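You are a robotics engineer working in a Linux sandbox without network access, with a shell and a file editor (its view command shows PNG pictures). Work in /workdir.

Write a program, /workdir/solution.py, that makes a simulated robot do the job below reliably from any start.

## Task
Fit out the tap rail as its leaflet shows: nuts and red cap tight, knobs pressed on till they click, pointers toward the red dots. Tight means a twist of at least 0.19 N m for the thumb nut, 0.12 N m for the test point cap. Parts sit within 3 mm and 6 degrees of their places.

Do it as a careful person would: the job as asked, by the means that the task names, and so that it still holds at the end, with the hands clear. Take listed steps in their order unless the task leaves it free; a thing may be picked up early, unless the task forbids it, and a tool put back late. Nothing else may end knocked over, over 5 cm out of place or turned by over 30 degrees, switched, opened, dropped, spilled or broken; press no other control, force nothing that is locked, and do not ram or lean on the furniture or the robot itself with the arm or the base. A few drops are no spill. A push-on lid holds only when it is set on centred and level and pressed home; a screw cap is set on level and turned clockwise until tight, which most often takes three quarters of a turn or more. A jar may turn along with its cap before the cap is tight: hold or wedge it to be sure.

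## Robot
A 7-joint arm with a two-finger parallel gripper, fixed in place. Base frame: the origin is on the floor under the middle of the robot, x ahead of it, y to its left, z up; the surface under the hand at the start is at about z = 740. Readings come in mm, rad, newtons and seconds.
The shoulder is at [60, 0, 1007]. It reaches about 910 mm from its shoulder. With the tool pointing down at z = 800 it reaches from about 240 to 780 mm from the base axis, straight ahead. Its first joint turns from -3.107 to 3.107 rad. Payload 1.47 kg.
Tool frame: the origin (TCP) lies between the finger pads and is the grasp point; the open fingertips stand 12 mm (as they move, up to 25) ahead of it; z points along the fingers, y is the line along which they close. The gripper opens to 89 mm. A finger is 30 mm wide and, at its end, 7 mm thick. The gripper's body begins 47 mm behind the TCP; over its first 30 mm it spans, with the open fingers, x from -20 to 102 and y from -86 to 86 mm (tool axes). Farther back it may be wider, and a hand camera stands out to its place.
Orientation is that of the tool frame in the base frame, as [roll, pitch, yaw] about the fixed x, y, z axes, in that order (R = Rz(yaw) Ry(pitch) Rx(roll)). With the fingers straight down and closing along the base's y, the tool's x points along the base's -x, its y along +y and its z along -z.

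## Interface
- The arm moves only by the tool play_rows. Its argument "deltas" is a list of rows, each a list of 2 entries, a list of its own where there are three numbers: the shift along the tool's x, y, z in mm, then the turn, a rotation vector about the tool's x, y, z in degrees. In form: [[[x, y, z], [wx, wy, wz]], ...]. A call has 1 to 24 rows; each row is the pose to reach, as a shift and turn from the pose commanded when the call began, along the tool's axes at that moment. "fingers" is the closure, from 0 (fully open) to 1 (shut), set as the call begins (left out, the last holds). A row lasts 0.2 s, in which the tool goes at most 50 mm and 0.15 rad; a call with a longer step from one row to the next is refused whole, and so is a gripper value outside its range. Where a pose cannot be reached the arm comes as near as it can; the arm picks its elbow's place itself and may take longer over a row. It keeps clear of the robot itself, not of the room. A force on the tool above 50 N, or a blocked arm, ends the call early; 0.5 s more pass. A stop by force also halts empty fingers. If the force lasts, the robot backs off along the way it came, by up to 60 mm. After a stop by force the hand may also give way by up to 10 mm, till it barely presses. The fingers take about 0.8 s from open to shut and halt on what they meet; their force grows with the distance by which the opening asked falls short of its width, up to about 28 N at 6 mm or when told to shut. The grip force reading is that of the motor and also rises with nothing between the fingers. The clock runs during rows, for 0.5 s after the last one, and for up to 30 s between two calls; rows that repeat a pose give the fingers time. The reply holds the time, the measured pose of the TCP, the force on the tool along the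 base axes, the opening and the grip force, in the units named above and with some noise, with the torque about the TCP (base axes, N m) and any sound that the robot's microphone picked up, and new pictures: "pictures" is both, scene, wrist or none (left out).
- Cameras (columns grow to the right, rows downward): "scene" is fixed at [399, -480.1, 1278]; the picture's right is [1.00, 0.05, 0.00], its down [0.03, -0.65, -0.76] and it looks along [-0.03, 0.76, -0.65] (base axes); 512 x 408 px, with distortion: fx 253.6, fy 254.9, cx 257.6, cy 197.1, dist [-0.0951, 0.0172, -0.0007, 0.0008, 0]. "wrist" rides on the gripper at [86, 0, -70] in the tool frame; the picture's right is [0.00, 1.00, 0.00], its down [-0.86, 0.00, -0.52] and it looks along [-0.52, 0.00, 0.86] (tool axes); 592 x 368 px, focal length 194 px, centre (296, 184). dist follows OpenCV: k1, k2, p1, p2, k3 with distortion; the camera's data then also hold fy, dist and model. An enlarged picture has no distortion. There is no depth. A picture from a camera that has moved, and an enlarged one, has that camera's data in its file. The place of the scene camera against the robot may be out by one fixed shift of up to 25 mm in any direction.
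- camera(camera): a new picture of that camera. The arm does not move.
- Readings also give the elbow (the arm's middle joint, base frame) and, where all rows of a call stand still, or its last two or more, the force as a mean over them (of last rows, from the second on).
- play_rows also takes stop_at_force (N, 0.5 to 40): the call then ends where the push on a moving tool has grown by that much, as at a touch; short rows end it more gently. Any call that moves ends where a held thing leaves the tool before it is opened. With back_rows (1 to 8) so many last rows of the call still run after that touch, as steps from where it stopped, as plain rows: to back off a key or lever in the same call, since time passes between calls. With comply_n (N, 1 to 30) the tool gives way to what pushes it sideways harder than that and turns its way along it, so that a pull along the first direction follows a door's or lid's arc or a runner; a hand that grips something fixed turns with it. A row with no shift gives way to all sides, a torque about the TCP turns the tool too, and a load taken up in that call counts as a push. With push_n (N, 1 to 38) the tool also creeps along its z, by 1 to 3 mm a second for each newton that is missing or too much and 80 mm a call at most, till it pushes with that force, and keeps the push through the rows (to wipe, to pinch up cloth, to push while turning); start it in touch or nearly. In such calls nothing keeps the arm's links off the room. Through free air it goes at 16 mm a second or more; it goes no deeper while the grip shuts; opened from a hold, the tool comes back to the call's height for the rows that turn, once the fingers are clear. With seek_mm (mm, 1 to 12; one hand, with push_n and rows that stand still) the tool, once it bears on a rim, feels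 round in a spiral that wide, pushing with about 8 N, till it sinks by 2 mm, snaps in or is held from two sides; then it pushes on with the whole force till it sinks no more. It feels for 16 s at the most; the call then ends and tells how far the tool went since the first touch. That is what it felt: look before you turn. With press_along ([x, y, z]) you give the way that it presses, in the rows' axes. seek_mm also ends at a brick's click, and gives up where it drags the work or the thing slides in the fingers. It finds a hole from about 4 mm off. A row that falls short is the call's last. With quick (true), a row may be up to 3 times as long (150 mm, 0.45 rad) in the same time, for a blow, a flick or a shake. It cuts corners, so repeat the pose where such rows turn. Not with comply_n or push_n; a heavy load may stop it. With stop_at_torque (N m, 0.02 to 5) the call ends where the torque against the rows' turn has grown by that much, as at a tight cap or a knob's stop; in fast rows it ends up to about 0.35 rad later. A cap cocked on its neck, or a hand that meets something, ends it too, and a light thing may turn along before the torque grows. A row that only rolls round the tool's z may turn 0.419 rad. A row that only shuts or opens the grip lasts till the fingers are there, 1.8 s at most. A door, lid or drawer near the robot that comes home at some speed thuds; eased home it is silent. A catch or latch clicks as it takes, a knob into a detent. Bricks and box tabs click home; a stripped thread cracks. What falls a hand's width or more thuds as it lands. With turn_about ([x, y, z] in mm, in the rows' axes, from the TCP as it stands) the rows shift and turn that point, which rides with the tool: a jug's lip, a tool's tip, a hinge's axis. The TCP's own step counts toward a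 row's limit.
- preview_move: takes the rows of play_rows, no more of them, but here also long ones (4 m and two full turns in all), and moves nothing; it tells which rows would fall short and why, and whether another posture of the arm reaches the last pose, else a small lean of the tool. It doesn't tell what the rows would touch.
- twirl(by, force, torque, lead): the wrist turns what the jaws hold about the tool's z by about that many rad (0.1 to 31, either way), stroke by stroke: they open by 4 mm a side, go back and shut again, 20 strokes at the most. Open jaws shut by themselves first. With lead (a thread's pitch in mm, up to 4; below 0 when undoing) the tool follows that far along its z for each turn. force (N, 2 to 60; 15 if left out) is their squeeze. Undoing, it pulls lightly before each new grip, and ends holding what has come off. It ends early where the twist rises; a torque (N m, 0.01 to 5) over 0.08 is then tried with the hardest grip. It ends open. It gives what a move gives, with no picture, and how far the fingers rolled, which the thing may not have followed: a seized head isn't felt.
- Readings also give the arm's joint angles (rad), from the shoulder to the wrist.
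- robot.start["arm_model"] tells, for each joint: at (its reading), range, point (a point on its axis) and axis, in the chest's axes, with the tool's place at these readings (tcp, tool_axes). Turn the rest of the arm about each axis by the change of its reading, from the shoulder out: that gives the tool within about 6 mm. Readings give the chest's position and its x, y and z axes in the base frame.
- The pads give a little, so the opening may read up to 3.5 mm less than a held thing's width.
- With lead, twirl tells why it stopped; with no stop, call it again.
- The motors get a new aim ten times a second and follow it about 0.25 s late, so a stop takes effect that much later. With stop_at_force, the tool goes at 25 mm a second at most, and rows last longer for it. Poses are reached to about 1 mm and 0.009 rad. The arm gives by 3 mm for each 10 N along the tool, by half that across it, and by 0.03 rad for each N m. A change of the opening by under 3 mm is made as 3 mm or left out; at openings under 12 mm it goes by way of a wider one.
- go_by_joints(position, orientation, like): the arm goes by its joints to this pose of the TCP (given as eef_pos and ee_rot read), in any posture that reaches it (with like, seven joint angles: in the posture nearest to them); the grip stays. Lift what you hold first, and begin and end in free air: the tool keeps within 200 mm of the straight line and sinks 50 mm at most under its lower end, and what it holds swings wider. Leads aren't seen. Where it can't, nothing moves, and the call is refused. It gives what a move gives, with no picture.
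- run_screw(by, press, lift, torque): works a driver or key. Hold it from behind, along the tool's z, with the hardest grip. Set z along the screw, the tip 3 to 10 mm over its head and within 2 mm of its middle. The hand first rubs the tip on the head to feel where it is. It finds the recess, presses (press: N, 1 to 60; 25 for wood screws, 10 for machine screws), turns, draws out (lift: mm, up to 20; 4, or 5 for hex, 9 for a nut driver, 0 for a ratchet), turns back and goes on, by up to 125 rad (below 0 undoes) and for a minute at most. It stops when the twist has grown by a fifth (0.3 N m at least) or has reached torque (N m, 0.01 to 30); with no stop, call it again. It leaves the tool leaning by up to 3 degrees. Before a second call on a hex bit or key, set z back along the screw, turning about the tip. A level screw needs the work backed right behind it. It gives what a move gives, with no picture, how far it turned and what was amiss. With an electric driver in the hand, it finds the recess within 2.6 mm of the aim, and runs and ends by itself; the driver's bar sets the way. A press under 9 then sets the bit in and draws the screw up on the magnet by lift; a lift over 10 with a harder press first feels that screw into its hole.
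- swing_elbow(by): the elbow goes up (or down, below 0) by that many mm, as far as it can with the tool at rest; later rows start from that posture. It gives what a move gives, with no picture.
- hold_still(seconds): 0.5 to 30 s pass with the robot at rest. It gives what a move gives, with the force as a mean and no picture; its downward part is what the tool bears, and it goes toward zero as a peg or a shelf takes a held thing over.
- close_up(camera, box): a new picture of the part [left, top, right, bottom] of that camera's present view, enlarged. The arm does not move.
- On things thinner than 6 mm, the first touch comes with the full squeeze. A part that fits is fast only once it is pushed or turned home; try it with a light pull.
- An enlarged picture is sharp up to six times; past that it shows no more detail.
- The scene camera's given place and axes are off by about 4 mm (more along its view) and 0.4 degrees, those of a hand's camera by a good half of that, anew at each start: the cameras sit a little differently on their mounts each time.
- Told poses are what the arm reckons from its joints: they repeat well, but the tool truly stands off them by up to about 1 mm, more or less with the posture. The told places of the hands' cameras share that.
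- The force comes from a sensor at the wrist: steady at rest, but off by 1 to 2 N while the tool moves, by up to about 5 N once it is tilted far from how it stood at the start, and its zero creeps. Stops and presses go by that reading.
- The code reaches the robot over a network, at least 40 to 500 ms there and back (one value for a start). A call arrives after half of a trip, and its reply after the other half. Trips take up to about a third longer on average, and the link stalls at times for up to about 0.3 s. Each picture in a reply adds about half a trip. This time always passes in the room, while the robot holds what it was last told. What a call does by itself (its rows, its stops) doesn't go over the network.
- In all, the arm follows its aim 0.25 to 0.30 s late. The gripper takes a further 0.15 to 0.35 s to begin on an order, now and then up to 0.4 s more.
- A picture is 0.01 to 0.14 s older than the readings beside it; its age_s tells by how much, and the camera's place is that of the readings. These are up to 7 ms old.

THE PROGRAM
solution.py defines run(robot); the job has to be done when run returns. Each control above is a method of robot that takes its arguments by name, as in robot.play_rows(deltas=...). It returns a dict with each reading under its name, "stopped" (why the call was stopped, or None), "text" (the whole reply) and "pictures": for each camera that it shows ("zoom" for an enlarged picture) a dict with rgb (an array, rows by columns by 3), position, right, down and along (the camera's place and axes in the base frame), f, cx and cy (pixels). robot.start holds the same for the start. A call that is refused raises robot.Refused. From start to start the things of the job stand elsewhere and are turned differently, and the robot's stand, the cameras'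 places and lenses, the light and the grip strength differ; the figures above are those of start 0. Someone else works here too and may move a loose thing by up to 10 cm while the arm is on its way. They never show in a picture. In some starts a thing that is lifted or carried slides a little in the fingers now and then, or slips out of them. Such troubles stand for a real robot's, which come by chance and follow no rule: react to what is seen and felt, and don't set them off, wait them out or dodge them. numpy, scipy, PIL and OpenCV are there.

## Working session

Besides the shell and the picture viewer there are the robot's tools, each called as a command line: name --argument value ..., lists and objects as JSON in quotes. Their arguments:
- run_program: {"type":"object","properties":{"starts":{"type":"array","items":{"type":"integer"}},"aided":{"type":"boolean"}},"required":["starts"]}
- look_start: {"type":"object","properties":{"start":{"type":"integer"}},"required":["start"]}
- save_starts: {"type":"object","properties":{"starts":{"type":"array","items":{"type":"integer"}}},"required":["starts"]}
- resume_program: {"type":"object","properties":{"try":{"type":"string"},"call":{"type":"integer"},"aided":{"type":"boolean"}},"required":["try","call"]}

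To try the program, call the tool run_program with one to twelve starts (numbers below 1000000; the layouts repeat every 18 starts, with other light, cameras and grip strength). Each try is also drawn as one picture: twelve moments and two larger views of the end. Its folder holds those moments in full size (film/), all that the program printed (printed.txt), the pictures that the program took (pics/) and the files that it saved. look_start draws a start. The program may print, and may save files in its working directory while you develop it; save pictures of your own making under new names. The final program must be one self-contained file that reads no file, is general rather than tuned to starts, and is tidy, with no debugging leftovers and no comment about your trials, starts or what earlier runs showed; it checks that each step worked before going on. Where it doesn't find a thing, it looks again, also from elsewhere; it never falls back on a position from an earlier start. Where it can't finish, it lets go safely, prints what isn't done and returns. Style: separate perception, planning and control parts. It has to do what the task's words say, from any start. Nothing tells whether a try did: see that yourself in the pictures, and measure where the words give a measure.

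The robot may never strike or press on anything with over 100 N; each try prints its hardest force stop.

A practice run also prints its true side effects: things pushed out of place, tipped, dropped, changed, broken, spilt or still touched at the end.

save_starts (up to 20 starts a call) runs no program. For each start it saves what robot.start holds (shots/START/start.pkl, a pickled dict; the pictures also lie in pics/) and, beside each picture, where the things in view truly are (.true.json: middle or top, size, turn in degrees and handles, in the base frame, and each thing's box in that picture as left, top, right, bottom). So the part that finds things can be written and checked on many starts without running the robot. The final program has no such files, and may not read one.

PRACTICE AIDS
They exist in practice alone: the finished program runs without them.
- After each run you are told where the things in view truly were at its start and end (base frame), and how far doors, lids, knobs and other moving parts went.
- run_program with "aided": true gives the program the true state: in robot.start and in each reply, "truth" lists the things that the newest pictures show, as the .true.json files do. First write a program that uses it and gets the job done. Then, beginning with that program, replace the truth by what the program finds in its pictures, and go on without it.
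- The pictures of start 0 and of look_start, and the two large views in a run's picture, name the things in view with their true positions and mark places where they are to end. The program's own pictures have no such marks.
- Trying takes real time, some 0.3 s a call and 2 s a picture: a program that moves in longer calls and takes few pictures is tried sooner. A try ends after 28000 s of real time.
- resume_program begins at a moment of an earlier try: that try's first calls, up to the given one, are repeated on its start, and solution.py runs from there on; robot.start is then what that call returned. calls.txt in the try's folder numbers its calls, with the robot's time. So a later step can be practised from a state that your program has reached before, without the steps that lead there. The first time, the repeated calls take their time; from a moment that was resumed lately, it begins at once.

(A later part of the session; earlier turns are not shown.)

```bash
cd /workdir; cat src/34_plans.py src/40_arm.py
```

```text
@dataclass(frozen=True)
class Grip:
    """A way to hold a kind of part."""

    width: float         # between the pads
    tips: float          # height of the fingertips over the part's foot
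    room: float = 14.0   # how much wider the fingers open to take it
    turns: tuple = ()    # the tool's yaws in the part's frame; any if empty
    along: float = 0.0   # the grip's place on the part's x axis
    roll: float = 0.0    # a sideways lean for more reach, which the part takes on as it is gripped
    ask: float = 0.0     # the opening asked for to hold it
    lean: float = 0.0    # of the fingers, toward the camera
    inset: float = 15.0  # from the corner of the fingertips that is away from the camera to the part's axis

    LET_GO = 7.0         # how much wider the fingers open to let go

    def tool(self, pose, yaw):
        """The tool's pose that holds a part which stands at this pose."""
        axes = tool_down(yaw, self.lean)
        tip = pose.to_world([self.along, 0, self.tips + self.inset * np.sin(self.lean)])
        return Pose(tip - axes @ [self.inset - 15, 0, tip_ahead(self.width)], axes)

    @property
    def rolled(self):
        """The roll about the fingertips, in the tool's frame."""
        tip, spin = tip_ahead(self.width) * UP, turn([self.roll, 0, 0])
        return Pose(tip - spin @ tip, spin)


ALONG, ACROSS = (0, np.pi), (np.pi / 2, -np.pi / 2)

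# For each kind, the best grip first.  A seal is soft and is held lightly to stay round.
GRIPS = {CAPS: [Grip(23.2, 4), Grip(23.2, 4, 8)],
         SEALS: [Grip(17.5, 1.7, ask=16), Grip(17.5, 1.7, 8, ask=16)],
         TAPS: [Grip(7.8, 30, 18)],
         SWITCHES: [Grip(30.7, 4, 14, ACROSS), Grip(30.7, 4, 8, ACROSS), Grip(25.7, 5.5, 12, ALONG)],
         PANELS: [Grip(54, 2.8, 14, ALONG, along) for along in (5, -25, 35)]
         + [Grip(54, 4.2, 12, ALONG, 5, roll * DEG) for roll in (-5, 5, -8, 8)],
         NUTS: [Grip(25.6, 4), Grip(25.6, 4, 8)],
         BEZELS: [Grip(36.6, 2, 12), Grip(36.6, 2, 8)],
         KNOBS: [Grip(33.6, 8), Grip(33.6, 8, 8)]}
# The band and the width by which a fallen tap is moved where its spindle cannot be reached.
TAP_FOOT = ((1, 11), 23.4)


@dataclass(eq=False)
class Move:
    """A way to take a part and to set it at a goal."""

    part: Part
    grip: Grip
    goal: Pose
    take: Pose
    leave: Pose


def turning_hold(part, grip, band, axes, spin, level, beside):
    """Where a hand with these axes best takes a band of a part that is then turned by spin and set down again.

    The fingers stay over the level and off the points beside the part.
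    Returns (merit, tool pose, how far the part has to fall when let go), or None.
    """
    kind = part.kind
    band = part.pose.to_world(np.outer(np.arange(*band, 0.5), UP))
    corners = tip_corners(grip.width) @ axes.T
    way = unit(np.cross(axes[:, 1], UP))
    along, high = (a.reshape(-1, 1) for a in np.meshgrid(np.arange(-32, 32.1, 1.0), [1.2, 2.5, 4, 6, 9]))
    origins = band.mean(0) * [1, 1, 0] + along * way + (level + high) * UP - corners[corners[:, 2].argmin()]
    x, _, z = np.moveaxis((band - origins[:, None]) @ axes, -1, 0)
    depth = tip_ahead(grip.width) - z
    held = 0.5 * np.clip(np.minimum(15 - abs(x), np.minimum(depth, 33 - depth)) / 2, 0, 1).sum(1)
    tips_low = ((origins[:, None] + corners) @ spin[2]).min(1)
    fall = np.maximum((part.surface @ spin[2]).min() - tips_low + 1, 0)
    merit = np.where(held > 2.5, 3 * np.sqrt(np.minimum(held, 16)) - 0.6 * fall, -np.inf)
    for i in np.argsort(-merit)[:min(120, np.isfinite(merit).sum())]:
        tool = Pose(origins[i], axes)
        if (hand_clearance(beside, tool, grip.width + grip.room) > 2
                and (kind is not TAPS or hand_clearance(part.surface[::3], tool, grip.width + 5) > 2.5)):
            return merit[i], tool, fall[i]
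    return None


class Bench:
    """What is known of the things on the bench."""

    def __init__(self, rail):
        self.rail = rail
        self.fitted = []
        self.parts = []
        self.fallen = set()  # the kinds of which a part may have fallen over
        self.clutter = np.zeros((0, 3))
        self.bumps = []      # tool poses that the hand could not get to, or got no hold in

    @property
    def level(self):
        return self.rail.p[2]

    @property
    def shelves(self):
        """The level faces of the rail on which a dropped part may stay."""
        return [BOARD] + [FITTED_PANEL] * any(seat.kind is PANELS for seat in self.fitted)

    def floor_under(self, part):
        """The height of what a part lies on."""
        floors = self.level + np.array([-0.4] + [shelf.z1 for shelf in self.shelves])
        return floors[abs(floors - part.surface[:, 2].min()).argmin()]

    def loose_kinds(self):
        return [kind for kind in KINDS if any(seat.kind is kind and seat not in self.fitted for seat in SEATS)]

    def parts_of(self, kind):
        return sorted((part for part in self.parts if part.kind is kind), key=lambda part: -part.score)

    def mark_fitted(self, seat):
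        self.fitted.append(seat)
        self.parts, self.bumps = [part for part in self.parts if part.kind in self.loose_kinds()], []

    def forget(self, kind):
        self.parts, self.bumps = [part for part in self.parts if part.kind is not kind], []

    def bumped(self, tool):
        return any(np.hypot(*(bump.p - tool.p)[:2]) < 15 and np.trace(bump.R.T @ tool.R) > 2.8 for bump in self.bumps)

    def assembly(self):
        """The rail with what is fitted to it so far."""
        return Shape(RAIL.solids + [solid for seat in self.fitted for solid in seat.kind.shape.placed(seat.pose)], 2.0)

    def obstacles(self, without=None):
        """Points on top of the rail and the parts."""
        things = [(RAIL, self.rail)] + [(seat.kind.shape, self.rail @ seat.pose) for seat in self.fitted]
        return np.vstack([pose.to_world(shape.surface) for shape, pose in things]
                         + [part.surface for part in self.parts if part is not without])


class Planner:
    """Chooses how the hand comes at things."""

    APPROACH = 80.0
    # Lean (degrees) and inset of a grip: plain, off centre for a part in a tight place, leaning for one far away.
    STANCES = ((0, 15), (0, 6), (0, 24), (14, 7), (22, 5), (30, 3), (38, 2), (46, 1))
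    # As far as the hand can lean close to the bench, camera down and camera up.
    TURNING_LEANS = np.array([-32, -15, 0, 15, 30, 45, 60]) * DEG

    def __init__(self, kinematics, bench):
        self.kinematics, self.bench = kinematics, bench

    def merit(self, tool, gap, obstacles, wrist):
        """How well a tool pose suits; None where it would hit something known or is out of reach."""
        if self.kinematics.stretch(tool.raised(self.APPROACH)) > Kinematics.REACH or self.bench.bumped(tool):
            return None
        clear = hand_clearance(obstacles, tool, gap)
        joints = self.kinematics.solve(tool) if clear > 1.5 else None
        if (joints is None or not self.kinematics.wrist_is_clear(joints, obstacles, self.bench.level)
                or self.kinematics.solve(tool.raised(self.APPROACH)) is None):
            return None
        return (min(clear, 10) + 0.4 * min(hand_clearance(self.bench.clutter, tool, gap), 8)
                - 1.2 * abs(joints[6] - wrist) - 7 * blocks_sight(obstacles, tool))

    def holds(self, grip, pose, room, without=None, roll=Pose(), wrist=0.0):
        """The ways to hold a part at a pose, as {index of the yaw: (merit, tool pose)}."""
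        obstacles = self.bench.obstacles(without)
        obstacles = obstacles[np.linalg.norm((obstacles - pose.p)[:, :2], axis=1) < 200 + 200 * grip.lean]
        tools = [grip.tool(pose, pose.yaw + t) @ roll for t in grip.turns or np.arange(0, 360, 10) * DEG]
        merits = [self.merit(tool, grip.width + room, obstacles, wrist) for tool in tools]
        return {i: (merit, tool) for i, (merit, tool) in enumerate(zip(merits, tools)) if merit is not None}

    def move_with(self, grip, part, goal):
        """The best move of a part to a goal in one grip, or None.  A threaded part leaves the wrist room to turn."""
        keyed, wrist = part.kind.period > np.pi, -1.2 * (part.kind in TIGHT)
        takes = self.holds(grip, part.pose, grip.room, part, grip.rolled)
        leaves = self.holds(grip, goal, Grip.LET_GO, part, wrist=wrist) if takes else {}
        pairs = [(takes[i][0] + 1.5 * leaves[j][0], i, j) for i in takes for j in leaves if i == j or not keyed]
        if not pairs:
            return None
        _, i, j = max(pairs)
        return Move(part, grip, goal, takes[i][1], leaves[j][1])

    def transfer(self, part, goal, lean=0, inset=15):
        """A move of a part to a goal, or None: in the best grip that keeps off the clutter, whose height is a guess."""
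        cramped = None
        for grip in GRIPS[part.kind]:
            move = self.move_with(replace(grip, lean=lean * DEG, inset=inset), part, goal)
            if move and hand_clearance(self.bench.clutter, move.take, grip.width + grip.room) > -10:
                return move
            cramped = cramped or move
        return cramped

    def at_seat(self, seat):
        """The best tool pose for working on a part that is on its pin."""
        holds = self.holds(GRIPS[seat.kind][0], self.bench.rail @ seat.pose, Grip.LET_GO)
        return max(holds.values(), key=lambda hold: hold[0])[1]

    def free_spots(self, part):
        """Roomy places in easy reach where a part may be set down, best first."""
        points = Plan(self.bench.rail, (-300, 301), (-260, -60), 15.0).points.reshape(-1, 3)
        taken = cKDTree(np.vstack([self.bench.obstacles(part), self.bench.clutter])[:, :2])
        spine = np.outer(np.arange(-115, 126, 30) if part.kind is PANELS else [0], self.bench.rail.R[:, 0])
        room = taken.query((points[:, None] + spine)[..., :2])[0].min(1) - part.kind.radius
        radii = np.array([self.kinematics.radius(point) for point in points])
        merit = np.minimum(room, 45 if part.stands else 70) - 0.02 * np.linalg.norm(points - part.pose.p, axis=1)
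        spots = []
        for i in np.argsort(-merit):
            if room[i] > 12 and 330 < radii[i] < 640 and all(np.linalg.norm(points[i] - s.p) > 40 for s in spots):
                swing = self.kinematics.bearing(points[i]) - self.kinematics.bearing(part.pose.p)
                spots.append(Pose.upright(points[i], self.bench.rail.yaw if len(spine) > 1 else part.pose.yaw + swing))
        return spots[:4]

    def relocation(self, part):
        """A move that makes a part handier: nearer to upright if it has fallen over, else to a better place."""
        if not part.stands:
            return self.turning(part, True) or self.turning(part, False)
        spots = self.free_spots(part)
        moves = (self.transfer(part, spot, *stance) for stance in self.STANCES for spot in spots)
        return next(filter(None, moves), None)

    def turning_takes(self, part, upward, obstacles):
        """The ways to take a fallen part, as (merit, grip, tool pose, the turn it is given, its fall), best first.

        The fingers close along a level hinge, and the hand leans about it.  That turns a part by a quarter
        at most: one that lies on its top is laid on its edge first.
        """
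        kind, tilt = part.kind, part.pose.tilt
        if tilt < 135 * DEG:
            hinges, wanted, spare = [unit(np.cross(part.pose.R[:, 2], UP))], tilt, kind.steady * DEG
        else:
            hinges = [heading(part.pose.yaw + a * DEG) for a in range(0, 180, 20 if kind.turned else 90)]
            wanted, spare = 92 * DEG, 8 * DEG
        takes, beside, floor = [], obstacles[part.distance(obstacles) < 30], self.bench.floor_under(part) + 0.4
        bands = [(kind.band, GRIPS[kind][0].width)] + [TAP_FOOT] * (kind is TAPS and not upward)
        for (band, width), hinge, side, lean in product(bands, hinges, (1, -1), self.TURNING_LEANS):
            angle = upward * abs(np.clip(lean + side * wanted, *self.TURNING_LEANS[[0, -1]]) - lean)
            if upward and wanted - angle > max(spare, wanted - 91 * DEG):
                continue
            width = np.ptp(part.surface @ hinge) if kind is SWITCHES else width
            grip, spin = replace(GRIPS[kind][0], width=width), turn(hinge * angle)
            axes = tool_down(bearing_of(side * hinge) + np.pi / 2, lean)
            hold = turning_hold(part, grip, band, axes, spin, floor, beside)
            merit = hold and self.merit(hold[1], grip.width + grip.room, obstacles, 0.0)
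            if merit is not None:
                takes.append((merit + 2 * hold[0] + 8 * angle - 2 * abs(lean), grip, hold[1], spin, hold[2]))
        return sorted(takes, key=lambda take: -take[0])

    def turning(self, part, upward):
        """A move that sets a fallen part down in a roomy place, turned upward or as it lay.

        Unless it then stands, it is laid so that the next move can turn it on.
        """
        spots, known = self.free_spots(part), self.bench.obstacles(part)
        obstacles = np.vstack([known, self.bench.clutter])
        for _, grip, take, spin, fall in self.turning_takes(part, upward, obstacles if upward else known)[:4]:
            moves = []
            for spot, yaw in product(spots, np.arange(0, 360, 24) * DEG):
                laid = Part(part.kind, at_rest(part.kind, turn(UP * yaw) @ spin @ part.pose.R, spot.p))
                leave = laid.pose.raised(fall) @ part.pose.inverse() @ take
                merit = self.merit(leave, grip.width + Grip.LET_GO, obstacles, 0.0)
                if merit is not None and laid.pose.tilt > 40 * DEG:
                    onward = self.turning_takes(laid, True, obstacles)
                    merit = merit + onward[0][0] if onward else None
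                if merit is not None:
                    moves.append((merit, Move(part, grip, laid.pose, take, leave)))
            if moves:
                return max(moves, key=lambda move: move[0])[1]
        return None

    def next_move(self, kind, goal):
        """Takes a part of this kind to the goal, else makes one handier, else takes away what stands beside it."""
        parts = sorted(self.bench.parts_of(kind), key=lambda part: not part.stands)
        beside = [other for part in parts for other in self.bench.parts
                  if other is not part and other.distance(part.middle) < 60]
        moves = chain((self.transfer(part, goal) for part in parts if part.stands),
                      map(self.relocation, parts + beside))
        return next(filter(None, moves), None)

    def viewpoint(self, target, distance, side=0, slant=0):
        """A reachable tool pose that looks down on a point, turned by about side and slanting by slant degrees."""
        for yaw in side + np.array([0, 30, -30, 60, -60]):
            for lean in np.array([18, 10, 26, 0, 34, -10, 42]) - slant:
                axes = tool_down(self.bench.rail.yaw + np.pi / 2 + yaw * DEG, lean * DEG)
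                tool = viewpoint(target, axes, distance, 18 * DEG)
                if self.kinematics.solve(tool) is not None:
                    return tool
        return None


# =============================================================================
# Control
# =============================================================================


class Setback(Exception):
    """A step did not work; it may be tried again."""


def spin_by(angle):
    """A turn about the tool's z; above zero it is clockwise as seen from above."""
    return Pose.upright([0, 0, 0], angle)


class Arm:
    """Moves the robot and keeps track of its readings and of the pose that it was last told."""

    GIVE = np.array([0.15, 0.15, 0.3])

    def __init__(self, robot):
        self.robot = robot
        self.kinematics = Kinematics(robot.start)
        self.aim = tool_pose(robot.start)
        self.tare = np.zeros(3)
        self.clicks = 0
        self.take(robot.start)

    @staticmethod
    def only_slipped(stopped):
        """Whether a call was stopped by no more than a change in the grip, as when a soft part gives."""
        return "left the tool" in (stopped or "")

    def take(self, reading):
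        """Notes a reading and keeps the commanded pose in step with it.  Returns why the call stopped, or None."""
        self.reading, self.pose, self.still = reading, tool_pose(reading), False
        self.gap, self.squeeze = reading["finger_gap"], reading["gripper_force"]
        self.joints = np.array(reading["joint angles"])
        self.force = np.array(reading.get("mean force", reading["ft_force"]), float) - self.tare
        self.clicks += any(sound in str(reading.get("heard")) for sound in ("snap", "click"))
        load = self.force if np.linalg.norm(self.force) > 2.5 else np.zeros(3)
        unloaded = self.pose.p - self.pose.R @ (self.GIVE * (self.pose.R.T @ load))
        askew = np.clip(rotvec_of(self.aim.R @ self.pose.R.T), -0.006, 0.006)
        self.aim = Pose(unloaded + np.clip(self.aim.p - unloaded, -0.7, 0.7), turn(askew) @ self.pose.R)
        return reading.get("stopped")

    def follow(self, poses, **options):
        """Runs through these tool poses, one a row.  Returns why it was stopped, or None."""
        for first in range(0, len(poses), 24):
            batch = poses[first:first + 24]
            moves = [self.aim.inverse() @ pose for pose in batch]
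            try:
                reading = self.robot.play_rows(
                    deltas=[[move.p.tolist(), np.degrees(rotvec_of(move.R)).tolist()] for move in moves], **options)
            except self.robot.Refused as refusal:
                raise Setback(f"a move was refused: {refusal}") from refusal
            self.aim = batch[-1]
            if self.take(reading):
                return reading["stopped"]
        return None

    def go(self, poses):
        """Follows a path through free air to its end."""
        stopped = self.follow(poses)
        if not stopped and poses and np.linalg.norm(self.pose.p - poses[-1].p) > 1.5:
            stopped = self.follow(between(self.aim, poses[-1], 25))
        if stopped or poses and np.linalg.norm(self.pose.p - poses[-1].p) > 5:
            raise Setback(f"the arm did not arrive: {stopped or 'out of reach'}")

    def line(self, goal, step=35.0):
        self.go(between(self.aim, goal, step))

    def feel(self, goal, step, force=4.0):
        """Goes straight toward a pose, step mm a row.  Returns whether it met something."""
        gap = self.gap
        for _ in range(4):
            stopped = self.follow(between(self.aim, goal, step), stop_at_force=force)
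            if not self.only_slipped(stopped):
                break
            if self.gap < gap - 3:
                raise Setback("it has slipped out of the fingers")
        return bool(stopped)

    def posture(self, goal):
        joints = self.kinematics.solve(goal)
        if joints is None:
            raise Setback("a pose is out of reach")
        return joints

    def swing(self, goal):
        """Goes to a pose by the joints, high over the bench."""
        joints = self.posture(goal)
        try:
            reading = self.robot.go_by_joints(position=goal.p.tolist(), like=joints.tolist(),
                                              orientation=Rotation.from_matrix(goal.R).as_euler("xyz").tolist())
        except self.robot.Refused:
            self.go(self.kinematics.sweep(self.aim, self.joints, goal, joints))
            return
        self.aim = goal
        if self.take(reading):
            raise Setback(f"the arm did not arrive: {reading['stopped']}")

    def rest(self, rows=3, **options):
        stopped = self.follow([self.aim] * rows, **options)
        self.still = True
        return stopped

    def settle(self):
        if not self.still:
            self.rest(1)

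    def zero_force(self):
        self.rest()
        self.tare = self.tare + self.force
        self.force = np.zeros(3)

    def set_gap(self, gap):
        self.rest(2, fingers=float(np.clip(1 - gap / FULL_GAP, 0, 1)))

    def press(self, force, floor, till_click=False):
        """Pushes straight down in short steps till the tool bears this force, then eases off.

        It also ends at the height floor.  Returns the height that was reached.
        """
        clicks, start, told = self.clicks, self.pose.p, np.zeros(3)
        for _ in range(30):
            missing = force - self.force[2]
            if missing < 1.5 or self.pose.p[2] < floor or till_click and self.clicks > clicks:
                break
            step = self.GIVE * self.force * [1, 1, 0] - UP * np.clip(0.55 * missing, 1.2, 3.5)
            stopped = self.follow([self.aim.shifted(step * share) for share in (0.5, 1, 1, 1)])
            if stopped and not self.only_slipped(stopped):
                return self.pose.p[2]
            start, told = (self.pose.p, np.zeros(3)) if stopped else (start, told + step)
        reached = self.pose.p
        self.follow(between(self.aim, self.aim.shifted(reached - start - told), 4.0))
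        return reached[2]

    def twirl(self, by, torque, lead):
        stopped = self.take(self.robot.twirl(by=by, force=15, torque=torque, lead=lead))
        return stopped, abs(self.reading.get("fingers rolled", by))

    def twist(self, torque):
        """Grips and turns on in small steps till this torque resists.  Returns the most that was borne."""
        def felt(angle):
            self.follow([self.aim @ spin_by(angle)] * 2)
            return self.reading["ft_torque"][2]

        zero = np.mean([felt(0) for _ in range(4)])
        self.set_gap(0)
        twists, most = [felt(2 * DEG) - zero for _ in range(2)], 0.0
        while most < torque and len(twists) < 16:
            twists.append(felt(1.5 * DEG) - zero)
            most = max(most, np.mean(twists[-3:]))
        return most


class HandCamera:
    """Takes pictures with the wrist camera.  Its pose is reckoned from the arm's readings."""

    def __init__(self, robot, arm):
        self.robot, self.arm = robot, arm
        self.whole = View(robot.start["pictures"]["wrist"])
        self.mount = arm.pose.inverse() @ self.whole.camera

    def look(self, target, zoom):
        """A picture enlarged about a point, taken at rest."""
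        self.arm.settle()
        camera = self.arm.pose @ self.mount
        local = camera.to_local(target)
        middle = self.whole.centre + self.whole.f * local[:2] / max(local[2], 1.0)
        size = self.whole.size / zoom
        corner = np.clip(middle - size / 2, 0, self.whole.size - size)
        picture = self.robot.close_up(camera="wrist", box=np.r_[corner, corner + size].tolist())["pictures"]["zoom"]
        view = View(picture, camera, self.arm.pose)
        view.screens = [(finger_screen(self.arm.gap), view.tool)]
        return view
```

```bash
cd /workdir; cat src/42_scout.py src/43_handler.py
```

```text
class Scout:
    """Finds the rail and keeps track of what lies on the bench."""

    BENCH_GUESS = 740.0
    HIGH = 210.0
    # Turn and lean of the tool (degrees), distance, angle of sight and aim along the rail.
    CALIBRATION_VIEWS = ((0, 0, 170, 10, 0), (0, -20, 170, 30, 0), (60, 0, 140, 30, -35), (130, 0, 150, 25, -35),
                         (90, 25, 200, 20, 35), (0, 10, 320, 18, 0), (-60, 0, 140, 30, 35), (-130, 0, 150, 25, 35),
                         (-90, -20, 200, 25, -35))
    # Turn of the hand (degrees) and the places, in the rail's frame, that each survey looks at.
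    SURVEYS = ((0, [(-290, 85), (0, 85), (290, 85), (290, -170), (0, -170), (-290, -170)]),
               (60, [(-400, -30), (-150, 130), (130, 130), (380, 60), (380, -200), (130, -130), (-130, -130),
                     (-380, -250)]))
    # Turn and slant of the hand (degrees) for the looks at a part that may have fallen over.
    ALL_ROUND = ((0, 0), (0, 35), (-110, 35), (110, 35))

    def __init__(self, robot, arm):
        self.arm, self.camera = arm, HandCamera(robot, arm)
        self.scene = View(robot.start["pictures"]["scene"])
        self.bench = self.planner = self.wood = None
        self.misses = []  # the spots that were examined in vain since a part was last dropped

    @property
    def finder(self):
        return PartFinder(self.bench.rail, self.bench.assembly(), self.wood)

    def prepare(self):
        """Measures the rail and the camera's mount, then looks for the parts."""
        rail = self.find_rail()
        error, rail, misfit = calibrate(self.calibration_views(rail), rail)
        if misfit > 0.6:
            raise Setback("the rail could not be measured")
        self.camera.mount = self.camera.mount @ error
        self.bench = Bench(rail)
        self.planner = Planner(self.arm.kinematics, self.bench)
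        views = self.survey(0)
        self.bench.clutter = self.finder.clutter(views, self.bench.parts)

    def find_rail(self):
        """Looks from above where the scene picture or the last look shows something like it, and straight ahead."""
        kinematics = self.arm.kinematics
        start = np.r_[self.arm.pose.p[:2], self.BENCH_GUESS]
        ahead = kinematics.bearing(start)
        guesses, visited = guess_rails(self.scene, start, 4), []
        guesses.insert(2, Pose.upright(550 * heading(ahead) + UP * self.BENCH_GUESS, ahead + np.pi / 2))
        while guesses and len(visited) < 12:
            guess = guesses.pop(0)
            yaw = guess.yaw + np.pi / 2
            yaw += np.pi * (np.cos(yaw - kinematics.bearing(guess.p)) < 0)
            tool = viewpoint(guess.p, tool_down(yaw, 18 * DEG), 350, 18 * DEG)
            if (not 350 < kinematics.radius(guess.p) < 720 or kinematics.solve(tool) is None
                    or any(np.linalg.norm(guess.p - place) < 35 for place in visited)):
                continue
            self.arm.swing(tool)
            visited.append(guess.p)
            score, rail = fit_rail(self.camera.look(guess.p, 1.6), guess)
            if score > 0.4:
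                return rail
            guesses = guess_rails(self.camera.look(guess.p, 1.0), guess.p, 1) + guesses
        raise Setback("the rail was not found")

    def calibration_views(self, rail):
        views = []
        for yaw, lean, distance, sight, x in self.CALIBRATION_VIEWS:
            target = rail.to_world([x, 0, 50])
            tool = viewpoint(target, tool_down(rail.yaw + np.pi / 2 + yaw * DEG, lean * DEG), distance, sight * DEG)
            tool.p[2] = max(tool.p[2], rail.p[2] + 165)
            if self.arm.kinematics.solve(tool) is not None:
                self.arm.swing(tool)
                views.append(self.camera.look(target, max(2.6, distance / 80)))
        return views

    def rise(self):
        self.arm.line(self.arm.kinematics.above(self.arm.aim, self.bench.level + self.HIGH))

    def look_down(self, target, zoom, side=0, slant=0):
        """A view of a point from high over the bench, or None where the arm cannot get there."""
        tool = self.planner.viewpoint(target, 340, side, slant)
        if tool is None:
            return None
        self.rise()
        self.arm.swing(tool)
        view = self.camera.look(target, zoom)
        view.screens.append((self.bench.assembly(), self.bench.rail))
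        return view

    def survey(self, number):
        """Looks over the whole bench for standing parts.  Returns the views."""
        side, places = self.SURVEYS[number]
        views = list(filter(None, (self.look_down(self.bench.rail.to_world([x, y, 0]), 1.8, side) for x, y in places)))
        self.wood = wood_tint([view.rgb[::4, ::4] for view in views])
        self.bench.parts = self.finder.update(self.bench.parts, self.bench.loose_kinds(), views)
        return views

    def examine(self, kind, point, strictness=1.0):
        """Looks at a spot from all sides.  Returns whether a part of this kind lies on it, whichever way up."""
        views = list(filter(None, (self.look_down(point + kind.core, 5, *way) for way in self.ALL_ROUND)))
        part = self.finder.examine(kind, views, point) if views else Part(kind, Pose())
        if part.score < strictness * kind.sure:
            return False
        self.bench.parts = [part] + [other for other in self.bench.parts if not (
            other.kind is kind and other.overlaps(part) or np.linalg.norm(other.middle - part.middle) < 10)]
        return True

    def examine_oddities(self, kind, views, near=None):
        """Examines what stands out in the views, the likeliest first, till a part of this kind is found."""
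        def misses(point):
            return sum(np.linalg.norm(point - other) < 12 for other in self.misses)

        finder, oddities = self.finder, []
        for view in views:
            oddities += finder.oddities(kind, view, self.bench.parts)
            for shelf in self.bench.shelves:
                oddities += finder.perches(kind, view, shelf, self.bench.parts)
        oddities = [(score - (0 if near is None else np.hypot(*(point - near)[:2]) / 400), point)
                    for score, point in oddities]
        for _ in range(min(5, len(oddities))):
            _, point = max(oddities, key=lambda oddity: oddity[0] - misses(oddity[1]))
            if self.examine(kind, point):
                return
            self.misses.append(point)

    def recover(self, kind, point):
        """Looks for a part that was dropped or tipped over near a point, and for what it has pushed aside."""
        self.bench.fallen.add(kind)
        self.misses = []
        point = np.r_[point[:2], self.bench.level]
        view = self.look_down(point, 1.8)
        if view is None:
            return
        kinds = [PANELS]
        if kind is not PANELS:
            self.examine_oddities(kind, [view], point)
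            kinds = [other for other in self.bench.loose_kinds() if other not in (kind, PANELS)]
        self.bench.parts = self.finder.update(self.bench.parts, kinds, [view])

    def knows(self, kind):
        """Whether a part of this kind is known.  Where one may have fallen over, each is seen from all sides first."""
        bench = self.bench
        for part in bench.parts_of(kind) if kind in bench.fallen and kind.rests else ():
            if not (part.examined or self.examine(kind, np.r_[part.middle[:2], bench.floor_under(part)], 0.8)):
                bench.parts = [other for other in bench.parts if other is not part]
        return bool(bench.parts_of(kind))

    def search(self, kind):
        """Looks again, and from elsewhere, till a part of this kind is known."""
        for number, (side, _) in enumerate(self.SURVEYS):
            if self.knows(kind):
                return
            views = self.survey(number)
            if not self.knows(kind) and kind.rests:
                close = [self.look_down(self.bench.rail.to_world([x, 0, 50]), 2.4, side) for x in (-80, 100)]
                self.examine_oddities(kind, views + list(filter(None, close)))
        if not self.knows(kind):
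            raise Setback(f"no {kind.name} was found")

    def look_at(self, part):
        """Looks at a part from close by.  Returns the view, and the part as it is now or None."""
        kind, bench = part.kind, self.bench
        view = self.camera.look(part.middle, 1.2 if kind is PANELS else 2.4)
        if part.stands:
            bench.parts = self.finder.update(bench.parts, [k for k in bench.loose_kinds() if k is not PANELS], [view])
        else:
            score, pose = refine([view], kind.shape, part.pose, np.array([2, 2, 0, 0, 0, 0.05]), blur=6)
            bench.parts += [Part(kind, pose, score, True)] * int(score > 0.8 * kind.sure)
        if part in bench.parts:
            bench.parts.remove(part)
        return view, next((new for new in bench.parts_of(kind)
                           if new.stands == part.stands and part.overlaps(new)), None)


class Handler:
    """Picks parts up, carries them and sets them down."""

    CRUISE = 135.0

    def __init__(self, scout):
        self.scout, self.arm, self.camera = scout, scout.arm, scout.camera
        self.bench, self.planner = scout.bench, scout.planner
        self.move = None       # the move of the part in the hand
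        self.in_hand = Pose()  # that part's pose in the tool's frame

    def hang(self, tool):
        """How far the fingers, or what they hold, reach below the TCP."""
        points = tip_corners(self.arm.gap)
        if self.move is not None:
            points = np.vstack([points, self.in_hand.to_world(self.move.part.kind.shape.surface)])
        return -(points @ tool.R[2]).min()

    def travel(self, goal):
        """Rises, goes over everything on the bench and comes down on a pose.  One that fails is not planned again."""
        arm, kinematics = self.arm, self.arm.kinematics
        try:
            if self.move is None and (arm.aim.tilt < 170 * DEG or max(abs(arm.joints[[2, 4]])) > 0.7):
                self.scout.rise()
                arm.swing(kinematics.above(goal, arm.aim.p[2]))
            height = self.bench.level + self.CRUISE + max(self.hang(arm.aim), self.hang(goal))
            up, over = kinematics.above(arm.aim, height), kinematics.above(goal, height)
            path = kinematics.sweep(up, arm.joints, over, arm.posture(over))
            arm.go(between(arm.aim, up, 30) + path + between(over, goal, 30))
        except Setback as setback:
            if not arm.only_slipped(str(setback)):
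                self.bench.bumps.append(goal)
            raise

    def fetch(self, kind, goal):
        """Ends with a part of this kind in the hand, held so that it can be set at the goal."""
        for _ in range(10):
            self.scout.search(kind)
            move = self.planner.next_move(kind, goal)
            if move is None:
                self.bench.forget(kind)
                raise Setback(f"no {kind.name} can be gripped")
            if self.pick(move):
                if move.goal is goal:
                    return
                self.put_down(move.leave)
        raise Setback(f"no {kind.name} could be picked up")

    def pick(self, move):
        """Takes the part of a move.  Returns False where it is not as it was thought to be."""
        part, grip, kind = move.part, move.grip, move.part.kind
        self.travel(move.take.raised(Planner.APPROACH))
        self.arm.set_gap(grip.width + grip.room)
        self.arm.zero_force()
        view, seen = self.scout.look_at(part)
        if seen is None:
            return False
        period = kind.period if part.stands else 2 * np.pi
        turned = wrap(rotvec_of(seen.pose.R @ part.pose.R.T)[2], period) if period else 0.0
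        height = self.bench.floor_under(part) if part.stands else part.pose.p[2]
        seen.pose = Pose([*seen.pose.p[:2], height], turn(UP * turned) @ part.pose.R)
        take = seen.pose @ part.pose.inverse() @ move.take
        if (np.linalg.norm(seen.pose.p - part.pose.p) > 6 or abs(turned) > 8 * DEG
                or hand_clearance(self.bench.obstacles(seen), take, grip.width + grip.room) < 0.5):
            return False
        self.grasp(replace(move, part=seen, take=take), [view])
        return True

    def grasp(self, move, views):
        """Comes down round a part, makes sure that it is between the fingers, grips and lifts it."""
        arm, part, grip, kind = self.arm, move.part, move.grip, move.part.kind
        if arm.feel(move.take, 4.5, 5) and arm.pose.p[2] > move.take.p[2] + 2:
            part.examined = False
            self.bench.fallen.add(kind)
            self.bench.bumps.append(move.take)
            raise Setback(f"the fingers met something over the {kind.name}")
        pose = self.see_between_fingers(part, views)
        bears = self.close(grip)
        self.bench.parts = [other for other in self.bench.parts if other is not part]
        self.move, self.in_hand = move, grip.rolled @ arm.pose.inverse() @ pose
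        self.in_hand.p[1] = 0.0
        if not (bears and self.grips()):
            self.let_go(0)
            self.bench.bumps.append(move.take)
            self.scout.recover(kind, part.middle)
            raise Setback(f"the fingers did not close on the {kind.name} as they should")
        if arm.feel(move.take.raised(10), 5, 40):
            self.let_go(Planner.APPROACH)
            raise Setback(f"the {kind.name} does not come away")
        arm.line(move.take.raised(Planner.APPROACH), 15)
        if arm.squeeze < 0.25:
            raise Setback(f"the {kind.name} has not come along")

    def close(self, grip):
        """Shuts the fingers; on a soft part no farther than till they bear on it.  Returns whether they do."""
        for tighter in (0, 0.8, 1.6) if grip.ask else (0,):
            if tighter:
                self.arm.set_gap(grip.width + grip.room)
            self.arm.set_gap(grip.ask - tighter)
            self.arm.rest(2)
            if self.arm.squeeze > 0.45:
                return True
        return False

    def see_between_fingers(self, part, views):
        """The pose of the part that the open fingers stand round, as far as the camera can see it."""
        kind = part.kind
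        low = self.camera.look(part.middle, {PANELS: 1.2, TAPS: 2.6}.get(kind, 3.5))
        if views and not self.scout.finder.in_sight(part.middle, low):
            return part.pose
        slack = np.array([2, 2, 2, 0, 0, 0 if kind.turned and part.stands else 0.05])
        score, pose = refine(views + [low], kind.shape, part.pose, slack, blur=8)
        if min(score, refine([low], kind.shape, pose, np.array([1, 1, 0, 0, 0, 0]))[0]) < 0.6 * kind.sure:
            raise Setback(f"the {kind.name} is not between the fingers")
        return pose

    def grips(self):
        """Whether the opening is that of the part which should be in the hand."""
        return -3.5 < self.arm.gap - self.move.grip.width < 2.0

    def check_held(self, view):
        """Measures where the part sits between the fingers."""
        kind, expected = self.move.part.kind, view.tool @ self.in_hand
        score, pose = sight_held(view, kind, expected)
        if not self.grips() or score < 0.6 * kind.sure or np.linalg.norm(pose.p - expected.p) > 1.8:
            raise Setback(f"the {kind.name} has moved in the fingers")
        self.in_hand = view.tool.inverse() @ pose

    def tool_for(self, goal, near):
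        """The tool's pose, close to near, that has the held part at the goal."""
        kind, part = self.move.part.kind, near @ self.in_hand
        spin = wrap(goal.yaw - part.yaw, kind.period) if kind.period else 0.0
        upright = Pose.upright(goal.p, part.yaw + spin)
        return upright @ self.in_hand.inverse()

    def put_down(self, tool):
        """Sets the held part on the bench, with the tool at about this pose."""
        arm, part = self.arm, self.move.part
        self.travel(tool.raised(40))
        arm.zero_force()
        arm.feel(tool.raised(8), 5, 3) or arm.feel(tool.raised(-3), 1.2, 3)
        if arm.pose.p[2] > tool.p[2] + 8:
            raise Setback("the place for setting a part down is taken")
        placed = Part(part.kind, arm.pose @ self.in_hand, 1.0)
        self.let_go(placed.surface[:, 2].max() - self.bench.level + 15)
        if part.stands:
            self.bench.parts.append(replace(placed, pose=Pose.upright(placed.pose.p, placed.pose.yaw)))
        else:
            self.scout.recover(part.kind, placed.middle)

    def let_go(self, rise):
        self.arm.set_gap(max(self.arm.gap, self.move.grip.width) + Grip.LET_GO)
        self.move = None
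        self.arm.line(self.arm.aim.raised(rise), 12)

    def holds_something(self):
        """Whether anything is left in the hand.  Round a soft part the fingers would not close, so it is looked for."""
        grip, kind = self.move.grip, self.move.part.kind
        self.arm.rest(8)
        if not grip.ask:
            return self.arm.gap > 0.5 * grip.width
        points = (self.arm.pose @ self.in_hand).to_world(kind.shape.surface)
        view = self.camera.look(points.mean(0), 3)
        return has_colour(view.colours(points), kind.colour, self.scout.wood).mean() > 0.25

    def back_off(self):
        """Lifts the hand gently after a setback and empties it.  What does not come along is let go."""
        if self.arm.feel(self.arm.aim.raised(45), 4.5, 25):
            self.move = None
            self.arm.set_gap(self.arm.gap + Grip.LET_GO)
            self.arm.feel(self.arm.aim.raised(45), 4.5, 25)
        if self.move is not None:
            self.empty_hand()

    def empty_hand(self):
        """Puts back what is still in the hand, or looks for what has fallen out of it."""
        move = self.move
        if not self.holds_something():
            self.let_go(0)
            self.scout.recover(move.part.kind, self.arm.pose.p)
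        elif move.part.surface[:, 2].min() < self.bench.level + 5 and not move.grip.roll:
            self.put_down(move.take)
        else:
            spots = self.planner.free_spots(move.part)
            if not spots:
                raise Setback("there is no room to set a part down")
            self.put_down(spots[0] @ move.part.pose.inverse() @ move.take @ move.grip.rolled.inverse())
```

```bash
cd /workdir; cat src/44_job.py; cat devrun.py; cat exp.py; cat mkexp mkcore py; cat tmp/pv.py
```

```text
class Fitter:
    """Fits one part after another to the rail, and checks each."""

    ATTEMPTS = 8
    # The push (N) that gets a held part on to its pin.
    PUSH = {CAPS: 5, NUTS: 5, KNOBS: 24}

    def __init__(self, handler):
        self.handler, self.arm, self.camera = handler, handler.arm, handler.camera
        self.bench, self.planner = handler.bench, handler.planner
        self.rail = self.bench.rail  # as it showed at the present seat
        self.visited = False         # whether a part may be on the present pin
        self.clicks = 0              # how many had been heard when the present seat was begun

    def complete(self, seat):
        """Fits a seat's part, trying again after a setback."""
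        self.rail, self.visited, self.clicks = self.bench.rail, False, self.arm.clicks
        for attempt in range(self.ATTEMPTS):
            try:
                if attempt:
                    self.handler.back_off()
                self.fit(seat)
                self.bench.mark_fitted(seat)
                return
            except Setback as setback:
                print(f"{seat.name}: {setback}")
        raise Setback(f"the {seat.name} could not be fitted")

    def fit(self, seat):
        kind, handler = seat.kind, self.handler
        tool, found = None, None
        if self.visited or kind in self.bench.fallen:
            tool = self.planner.at_seat(seat)
            handler.travel(tool.raised(seat.depth + 25))
            self.arm.set_gap(GRIPS[kind][0].width + Grip.LET_GO)
            found = self.inspect(seat)
        if found is None:
            handler.fetch(kind, self.bench.rail @ seat.pose)
        elif self.askew(seat, found) or kind not in (CAPS, NUTS, SEALS, KNOBS) and not self.is_home(seat, found):
            self.take_off(seat, found)
        if handler.move is not None:
            tool = self.align(seat)
            found = self.insert(seat, tool)
            if kind is KNOBS:
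                found = self.inspect(seat)
                if found is None or self.askew(seat, found):
                    raise Setback("it does not point to its dot")
        if kind in TIGHT:
            self.screw_down(seat, tool, found)
        elif kind in (SEALS, KNOBS):
            self.press_home(seat, tool)
        found = self.inspect(seat)
        if found is None or not self.is_home(seat, found):
            raise Setback("it is not in its place")

    def inspect(self, seat):
        """The pose, in the rail's frame, of the part on a seat's pin; None if none shows."""
        kind = seat.kind
        view = self.camera.look(self.rail.to_world([seat.x, 0, seat.z + kind.face]), 1.3 if kind is PANELS else 3)
        view.screens.append((self.bench.assembly(), self.rail))
        score, pose = sight_seated(view, seat, self.rail)
        if score > 0.7 * kind.sure:
            return pose
        score, pose = sight_cocked(view, seat, self.rail) if kind is SEALS else (0.0, None)
        return pose if score > kind.sure else None

    @staticmethod
    def askew(seat, pose):
        return seat.kind.period > 0 and abs(wrap(pose.yaw, seat.kind.period)) > 4 * DEG

    def is_home(self, seat, pose):
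        """Whether a part shows in its place.  A twist or a click has told more than a picture can."""
        allowed = 3.6 if seat.kind in (CAPS, NUTS, KNOBS) else 2.4
        return abs(pose.p[2] - seat.z) < allowed and not self.askew(seat, pose)

    def take_off(self, seat, found):
        """Lifts a part that sits badly off its pin again."""
        part = Part(seat.kind, self.rail @ found)
        move = self.planner.transfer(part, self.rail @ seat.pose)
        if move is None:
            raise Setback("it sits badly and cannot be gripped")
        self.handler.travel(move.take.raised(seat.depth + 25))
        self.arm.set_gap(move.grip.width + move.grip.room)
        self.handler.grasp(move, [])
        self.clicks = self.arm.clicks

    def align(self, seat):
        """Brings the held part just over its pin.  Returns the tool's pose that has the part home."""
        arm, handler, kind = self.arm, self.handler, seat.kind
        tool = handler.tool_for(self.rail @ seat.pose, handler.move.leave)
        target, views = self.rail.to_world([seat.x, 0, seat.entry + 8]), []
        self.visited = True
        if kind is PANELS:
            handler.travel(tool.raised(seat.depth + 20))
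        else:
            handler.travel(tool.raised(seat.depth + 69))
            views.append(self.camera.look(target, 3))
            arm.line(tool.raised(seat.depth + 14), 15)
        views.append(self.camera.look(target, 1.3 if kind is PANELS else 3))
        handler.check_held(views[-1])
        if kind is not PANELS:
            for view in views:
                view.screens.append((kind.shape, view.tool @ handler.in_hand))
            self.rail = sight_pin(views, self.bench.assembly(), seat.pin, self.bench.rail)
        return handler.tool_for(self.rail @ seat.pose, tool)

    def insert(self, seat, home):
        """Lowers the held part on to its pin and lets go.  Returns its pose in the rail's frame."""
        arm, kind = self.arm, seat.kind
        arm.line(home.raised(seat.depth + 3))
        arm.zero_force()
        near = home.raised(max(-3, seat.depth - 6))
        arm.feel(near, 1.2, 3 if kind is SEALS else 4) or arm.feel(home.raised(-4), 2.5)
        enough = home.p[2] + (seat.depth - 2.5 if kind in TIGHT else min(8, seat.depth - 4))
        if kind in TIGHT:
            self.start_thread()
        elif kind is not SEALS and arm.pose.p[2] > enough:
            arm.press(self.PUSH.get(kind, 8), home.p[2] + 2)
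        if kind is not SEALS and arm.pose.p[2] > enough:
            self.feel_for_pin(seat, home)
            if arm.pose.p[2] > enough:
                raise Setback("it does not go on to its pin")
        found = self.rail.inverse() @ arm.pose @ self.handler.in_hand
        self.handler.let_go(0 if kind in TIGHT else 25)
        return found

    def feel_for_pin(self, seat, home):
        arm = self.arm
        arm.rest(6, push_n=max(8, 0.7 * self.PUSH.get(seat.kind, 8)), seek_mm=4)
        if seat.kind in TIGHT:
            self.start_thread()
        else:
            arm.feel(home.raised(-4), 2.5)

    def start_thread(self):
        """Turns the held part a third of a turn under a light push, so that its thread takes."""
        arm = self.arm
        arm.rest(5, push_n=5)
        for _ in range(3):
            if arm.joints[6] < 1.9:
                arm.follow([arm.aim @ spin_by(0.15 * i) for i in range(1, 7)], push_n=5)

    def screw_down(self, seat, tool, found):
        """Runs a threaded part down and proves that it is tight."""
        arm, needed = self.arm, TIGHT[seat.kind]
        open_gap = GRIPS[seat.kind][0].width + Grip.LET_GO
        if arm.pose.p[2] > tool.p[2] + found.p[2] - seat.z + 5:
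            arm.feel(tool.raised(found.p[2] - seat.z), 4)
        turned, stopped = 0.0, None
        while not stopped and turned < 70:
            stopped, rolled = arm.twirl(20, needed + 0.075, 1.0)
            turned += max(rolled, 5)
        for _ in range(3):
            borne = arm.twist(needed + 0.06) if stopped and "twist" in stopped else 0.0
            arm.set_gap(open_gap)
            if borne > needed + 0.025:
                break
            arm.line(arm.aim @ spin_by(-35 * DEG))
        arm.line(arm.aim.raised(25), 12)
        if borne <= needed + 0.025:
            raise Setback(f"it did not come tight: {stopped}")

    def press_home(self, seat, tool):
        """Presses on a part's top with the fingertips: astride the nipple for a seal, shut for a knob."""
        arm, kind = self.arm, seat.kind
        gap = 11.0 if kind is SEALS else 6.0
        home = Pose(self.rail.to_world([seat.x, 0, seat.z + kind.height + tip_ahead(gap)]), tool.R)
        arm.line(home.raised(seat.depth + 6))
        arm.set_gap(gap)
        arm.zero_force()
        arm.feel(home.raised(-3), 2.0)
        if kind is SEALS:
            if arm.press(26, home.p[2] - 2) > home.p[2] + 1.3:
                arm.press(43, home.p[2] + 0.3)
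        elif arm.clicks == self.clicks:
            arm.press(46, home.p[2] - 3, till_click=True)
        if kind is KNOBS:
            arm.line(home.raised(25), 12)
        arm.set_gap(GRIPS[kind][0].width + Grip.LET_GO)  # round a nipple, they may have closed on it
        arm.line(home.raised(25), 12)
        if kind is KNOBS and arm.clicks == self.clicks:
            raise Setback("it has not clicked")


def run(robot):
    scout = Scout(robot, Arm(robot))
    handler = None
    try:
        scout.prepare()
        handler = Handler(scout)
        fitter = Fitter(handler)
        for seat in SEATS:
            fitter.complete(seat)
    except Setback as setback:
        print(f"Stopped: {setback}.")
    if handler is not None:
        for step in (handler.back_off, scout.rise):
            try:
                step()
            except Setback as setback:
                print(f"While clearing the hand: {setback}.")
    missing = [seat.name for seat in SEATS if scout.bench is None or seat not in scout.bench.fitted]
    print("Not done: " + "; ".join(missing) if missing else "The tap rail is fitted out.")


# ---- development harness ----
import pickle, os, io, time as _time
np.set_printoptions(precision=2, suppress=True, linewidth=170)
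_ROBOT=[None]; _LOG=[None]
class _P(pickle.Pickler):
    def persistent_id(self, o):
        if o is _ROBOT[0] and o is not None: return 'robot'
        for i,k in enumerate(KINDS):
            if o is k: return 'k%d'%i
        for i,k in enumerate(SEATS):
            if o is k: return 's%d'%i
        if isinstance(o,type) and globals().get(o.__name__) is o and o.__module__==__name__: return 'c'+o.__name__
class _U(pickle.Unpickler):
    def persistent_load(self, i):
        return _ROBOT[0] if i=='robot' else {'k':KINDS,'s':SEATS}[i[0]][int(i[1:])] if i[0] in 'ks' else globals()[i[1:]]
def dump(o,name):
    with open(name,'wb') as f: _P(f).dump(o)
def load(name): return _U(open(name,'rb')).load()
def log(*a):
    if _LOG[0]: print(*[round(float(x),2) if isinstance(x,(float,np.floating)) else x for x in a],file=_LOG[0],flush=True)
class Spy:
    def __init__(s,robot,n=0): s._r=robot; s.start=robot.start; s.Refused=robot.Refused; s.n=n; s.t=0
    def __getattr__(s,name):
        f=getattr(s._r,name)
        def g(**k):
            try: r=f(**k)
            except s.Refused as e:
                s.n+=1; log('    REFUSED',name,str(e)[:150]); raise
            s.n+=1; s.t=r.get('time',s.t)
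            st=r.get('stopped')
            if st and 'as was asked' not in st and 'torque asked' not in st: log('    STOP #%d'%s.n,name,st[:200])
            if r.get('heard'): log('    HEARD #%d'%s.n,r['heard'])
            if 'seek_mm' in k: log('    SEEK',r['text'].split('chest axes')[1].split('\n',1)[1:])
            return r
        return g
def _wrap(owner,name,show):
    f=owner[name] if isinstance(owner,dict) else getattr(owner,name)
    def g(*a,**k):
        r=f(*a,**k)
        if _LOG[0] and (name!='feel' or r): log('  ',name,*show(r,*a,**k))
        return r
    if isinstance(owner,dict): owner[name]=g
    else: setattr(owner,name,g)
def lean_of(T): return round(np.degrees(np.arctan2(T.R[2,0],-T.R[2,2])))
_G=globals(); _LV=[0]
def _held(r,v,k,e):
    s,p=refine([v],k.shape,r[1],np.array([3,1,3,.1,.1,0 if k.turned else .05]),r[1].R)
    d=e.inverse()@p
    return r[0],v.tool.R.T@(r[1].p-e.p),wrap(r[1].yaw-e.yaw)/DEG,'| free',s,v.tool.R.T@(p.p-e.p),v.tool.R.T@rotvec_of(p.R@e.R.T)/DEG
_wrap(_G,'sight_held',_held)
_wrap(_G,'sight_pin',lambda r,v,a,p,rail:(r.p-rail.p,))
_wrap(_G,'sight_seated',lambda r,v,s,rail:(r[0],r[1].p-s.pose.p,r[1].yaw/DEG))
_wrap(_G,'calibrate',lambda r,v,rail:(len(v),r[1].p,r[1].yaw/DEG,r[2]))
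_wrap(_G,'fit_rail',lambda r,v,g:(r[0],r[1].p))
def _parts(b): return ['%s %.2f %.0f,%.0f;'%(p.kind.name[:7],p.score,*p.pose.p[:2]) for p in b.parts]
_wrap(Scout,'survey',lambda r,s,n:(n,*_parts(s.bench)))
_wrap(Scout,'look_at',lambda r,s,p:(p.kind.name,p.pose.p[:2],'->',*((r[1].score,r[1].pose.p-p.pose.p,wrap(r[1].pose.yaw-p.pose.yaw,p.kind.period or 1e-9)/DEG) if r[1] else ('GONE',))))
_wrap(Planner,'next_move',lambda r,s,k,g:('none',) if r is None else (r.part.kind.name,'direct' if r.goal is g else 'RELOCATE to %s'%r.goal.p,'tilt',round(r.part.pose.tilt/DEG),'->',round(r.goal.tilt/DEG),'grip %.0f+%.0f'%(r.grip.width,r.grip.room),'lean',lean_of(r.take),'->',lean_of(r.leave),'clear',hand_clearance(s.bench.obstacles(r.part),r.take,r.grip.width+r.grip.room),hand_clearance(s.bench.clutter,r.take,r.grip.width+r.grip.room)))
_wrap(Handler,'grasp',lambda r,s,m,v:('gap',s.arm.gap,s.arm.reading['gripper_force'],s.in_hand.p,'foot z',(m.take@s.in_hand).p[2]-s.bench.level))
_wrap(PartFinder,'examine',lambda r,s,k,v,p:('#%d'%_ROBOT[0].n,k.name,p[:2],'->',r.score,r.middle,'axis',r.pose.R[:,2]))
_wrap(Handler,'put_down',lambda r,s,t:('#%d'%_ROBOT[0].n,))
_wrap(Handler,'holds_something',lambda r,s:(r,s.arm.gap))
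_wrap(Handler,'travel',lambda r,s,g:(s.arm.joints,)) if 0 else None
_wrap(Arm,'feel',lambda r,s,g,*a:('met at',s.pose.p-g.p,s.force,np.array(s.reading['ft_torque']))) if os.environ.get('FEEL','1') else None
_wrap(Arm,'press',lambda r,s,f,fl,till_click=False:(f,'over floor',r-fl,'left',s.force))
_wrap(Arm,'twist',lambda r,s,t:(r,))
_wrap(Arm,'twirl',lambda r,s,*a:(r[1],(r[0] or '')[:30],s.pose.p[2]))
_wrap(Fitter,'insert',lambda r,s,seat,h:(r.p-seat.pose.p,))
_complete=Fitter.complete
def complete(self,seat):
    i=SEATS.index(seat); R=_ROBOT[0]
    self.handler.scout.scene=None
    dump((self,R.n),'ck%d.pkl'%i); log('SEAT',i,seat.name,'call',R.n,'t',R.t,'real',round(_time.time()-_T0[0]),'j',self.arm.joints)
    _complete(self,seat)
Fitter.complete=complete
_print=print
def print(*a,**k):
    if 'file' not in k: log('PRINT #%d'%_ROBOT[0].n if _ROBOT[0] else '',*a)
    _print(*a,**k)
_look=HandCamera.look
def look_and_keep(self,target,zoom):
    v=_look(self,target,zoom)
    with open('views.pkl','ab') as f: _P(f).dump((_ROBOT[0].n,cv2.imencode('.png',v.rgb)[1],v.camera,v.tool,v.f,v.centre,self.arm.gap))
    return v
HandCamera.look=look_and_keep
def views_of(run):
    f=open('/workdir/runs/%s/views.pkl'%run,'rb'); out={}
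    while True:
        try: n,rgb,cam,tool,fl,c,gap=_U(f).load()
        except EOFError: return out
        v=View(dict(rgb=cv2.imdecode(rgb,1),f=fl,cx=c[0]+.5,cy=c[1]+.5),cam,tool); v.screens=[(finger_screen(gap),tool)]; v.gap=gap; out[n]=v
_run=run; _T0=[0]; RESUME=None; LAST=19
def resumed(R):
    fitter,R.n=load('/workdir/runs/%s/ck%d.pkl'%RESUME)
    if not hasattr(fitter.bench,'fallen'): fitter.bench.fallen=set()
    if not hasattr(fitter.bench,'bumps'): fitter.bench.bumps=[]
    fitter.handler.scout.misses=[]
    return fitter
def run(robot):
    R=_ROBOT[0]=Spy(robot); _LOG[0]=open('log.txt','w'); _T0[0]=_time.time()
    if not RESUME or not robot.start['time']: return _run(R)
    fitter=resumed(R)
    try:
        for seat in SEATS[RESUME[1]:LAST]: fitter.complete(seat)
    except Setback as e: print('Stopped',e)
    fitter.handler.back_off(); fitter.handler.scout.rise()
def drop_panel(f, rng):
    h,arm,b=f.handler,f.arm,f.bench
    seat=SEATS[10]; h.fetch(PANELS,b.rail@seat.pose)
    tool=h.tool_for(b.rail@seat.pose,h.move.leave)
    off=b.rail.R@np.array([rng.uniform(-40,40),rng.choice([-1,1,1])*rng.uniform(3,55),0])
    goal=Pose(tool.p+off,turn(UP*rng.uniform(-1,1)*rng.choice([6,25])*DEG)@tool.R); goal.p[2]=b.level+135+h.hang(goal)
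    h.travel(goal); log('DROP',off,goal.yaw-tool.yaw)
    arm.set_gap(75); h.move=None; arm.rest(8)
def run(robot):
    R=_ROBOT[0]=Spy(robot); _LOG[0]=open('log.txt','w'); _T0[0]=_time.time()
    globals()['RESUME']=('055_start92',10)
    f=resumed(R); seed=int(_time.time()*1000)%100000; log('seed',seed)
    drop_panel(f,np.random.default_rng(seed))
    s=f.handler.scout; p=np.r_[f.arm.pose.p[:2],f.bench.level+30]
    views=[s.look_down(p,1.8,*way) for way in s.ALL_ROUND]
    dump((f,p,views),'case.pkl')
#!/bin/bash
cd /workdir; ./mkcore; cat core.py devrun.py exp.py > solution.py; python3 -c "import solution"
#!/bin/bash
cd /workdir; cat src/[0-4]*.py > core.py
#!/bin/bash
PYTHONPATH=/workdir:$PYTHONPATH exec python3 "$@"
from dev import *
import json,sys,solution
from solution import *
def fitter_of(run,i):
    solution._ROBOT[0]=object()
    return solution.load('/workdir/runs/%s/ck%d.pkl'%(run,i))[0]
import builtins; print=builtins.print
```

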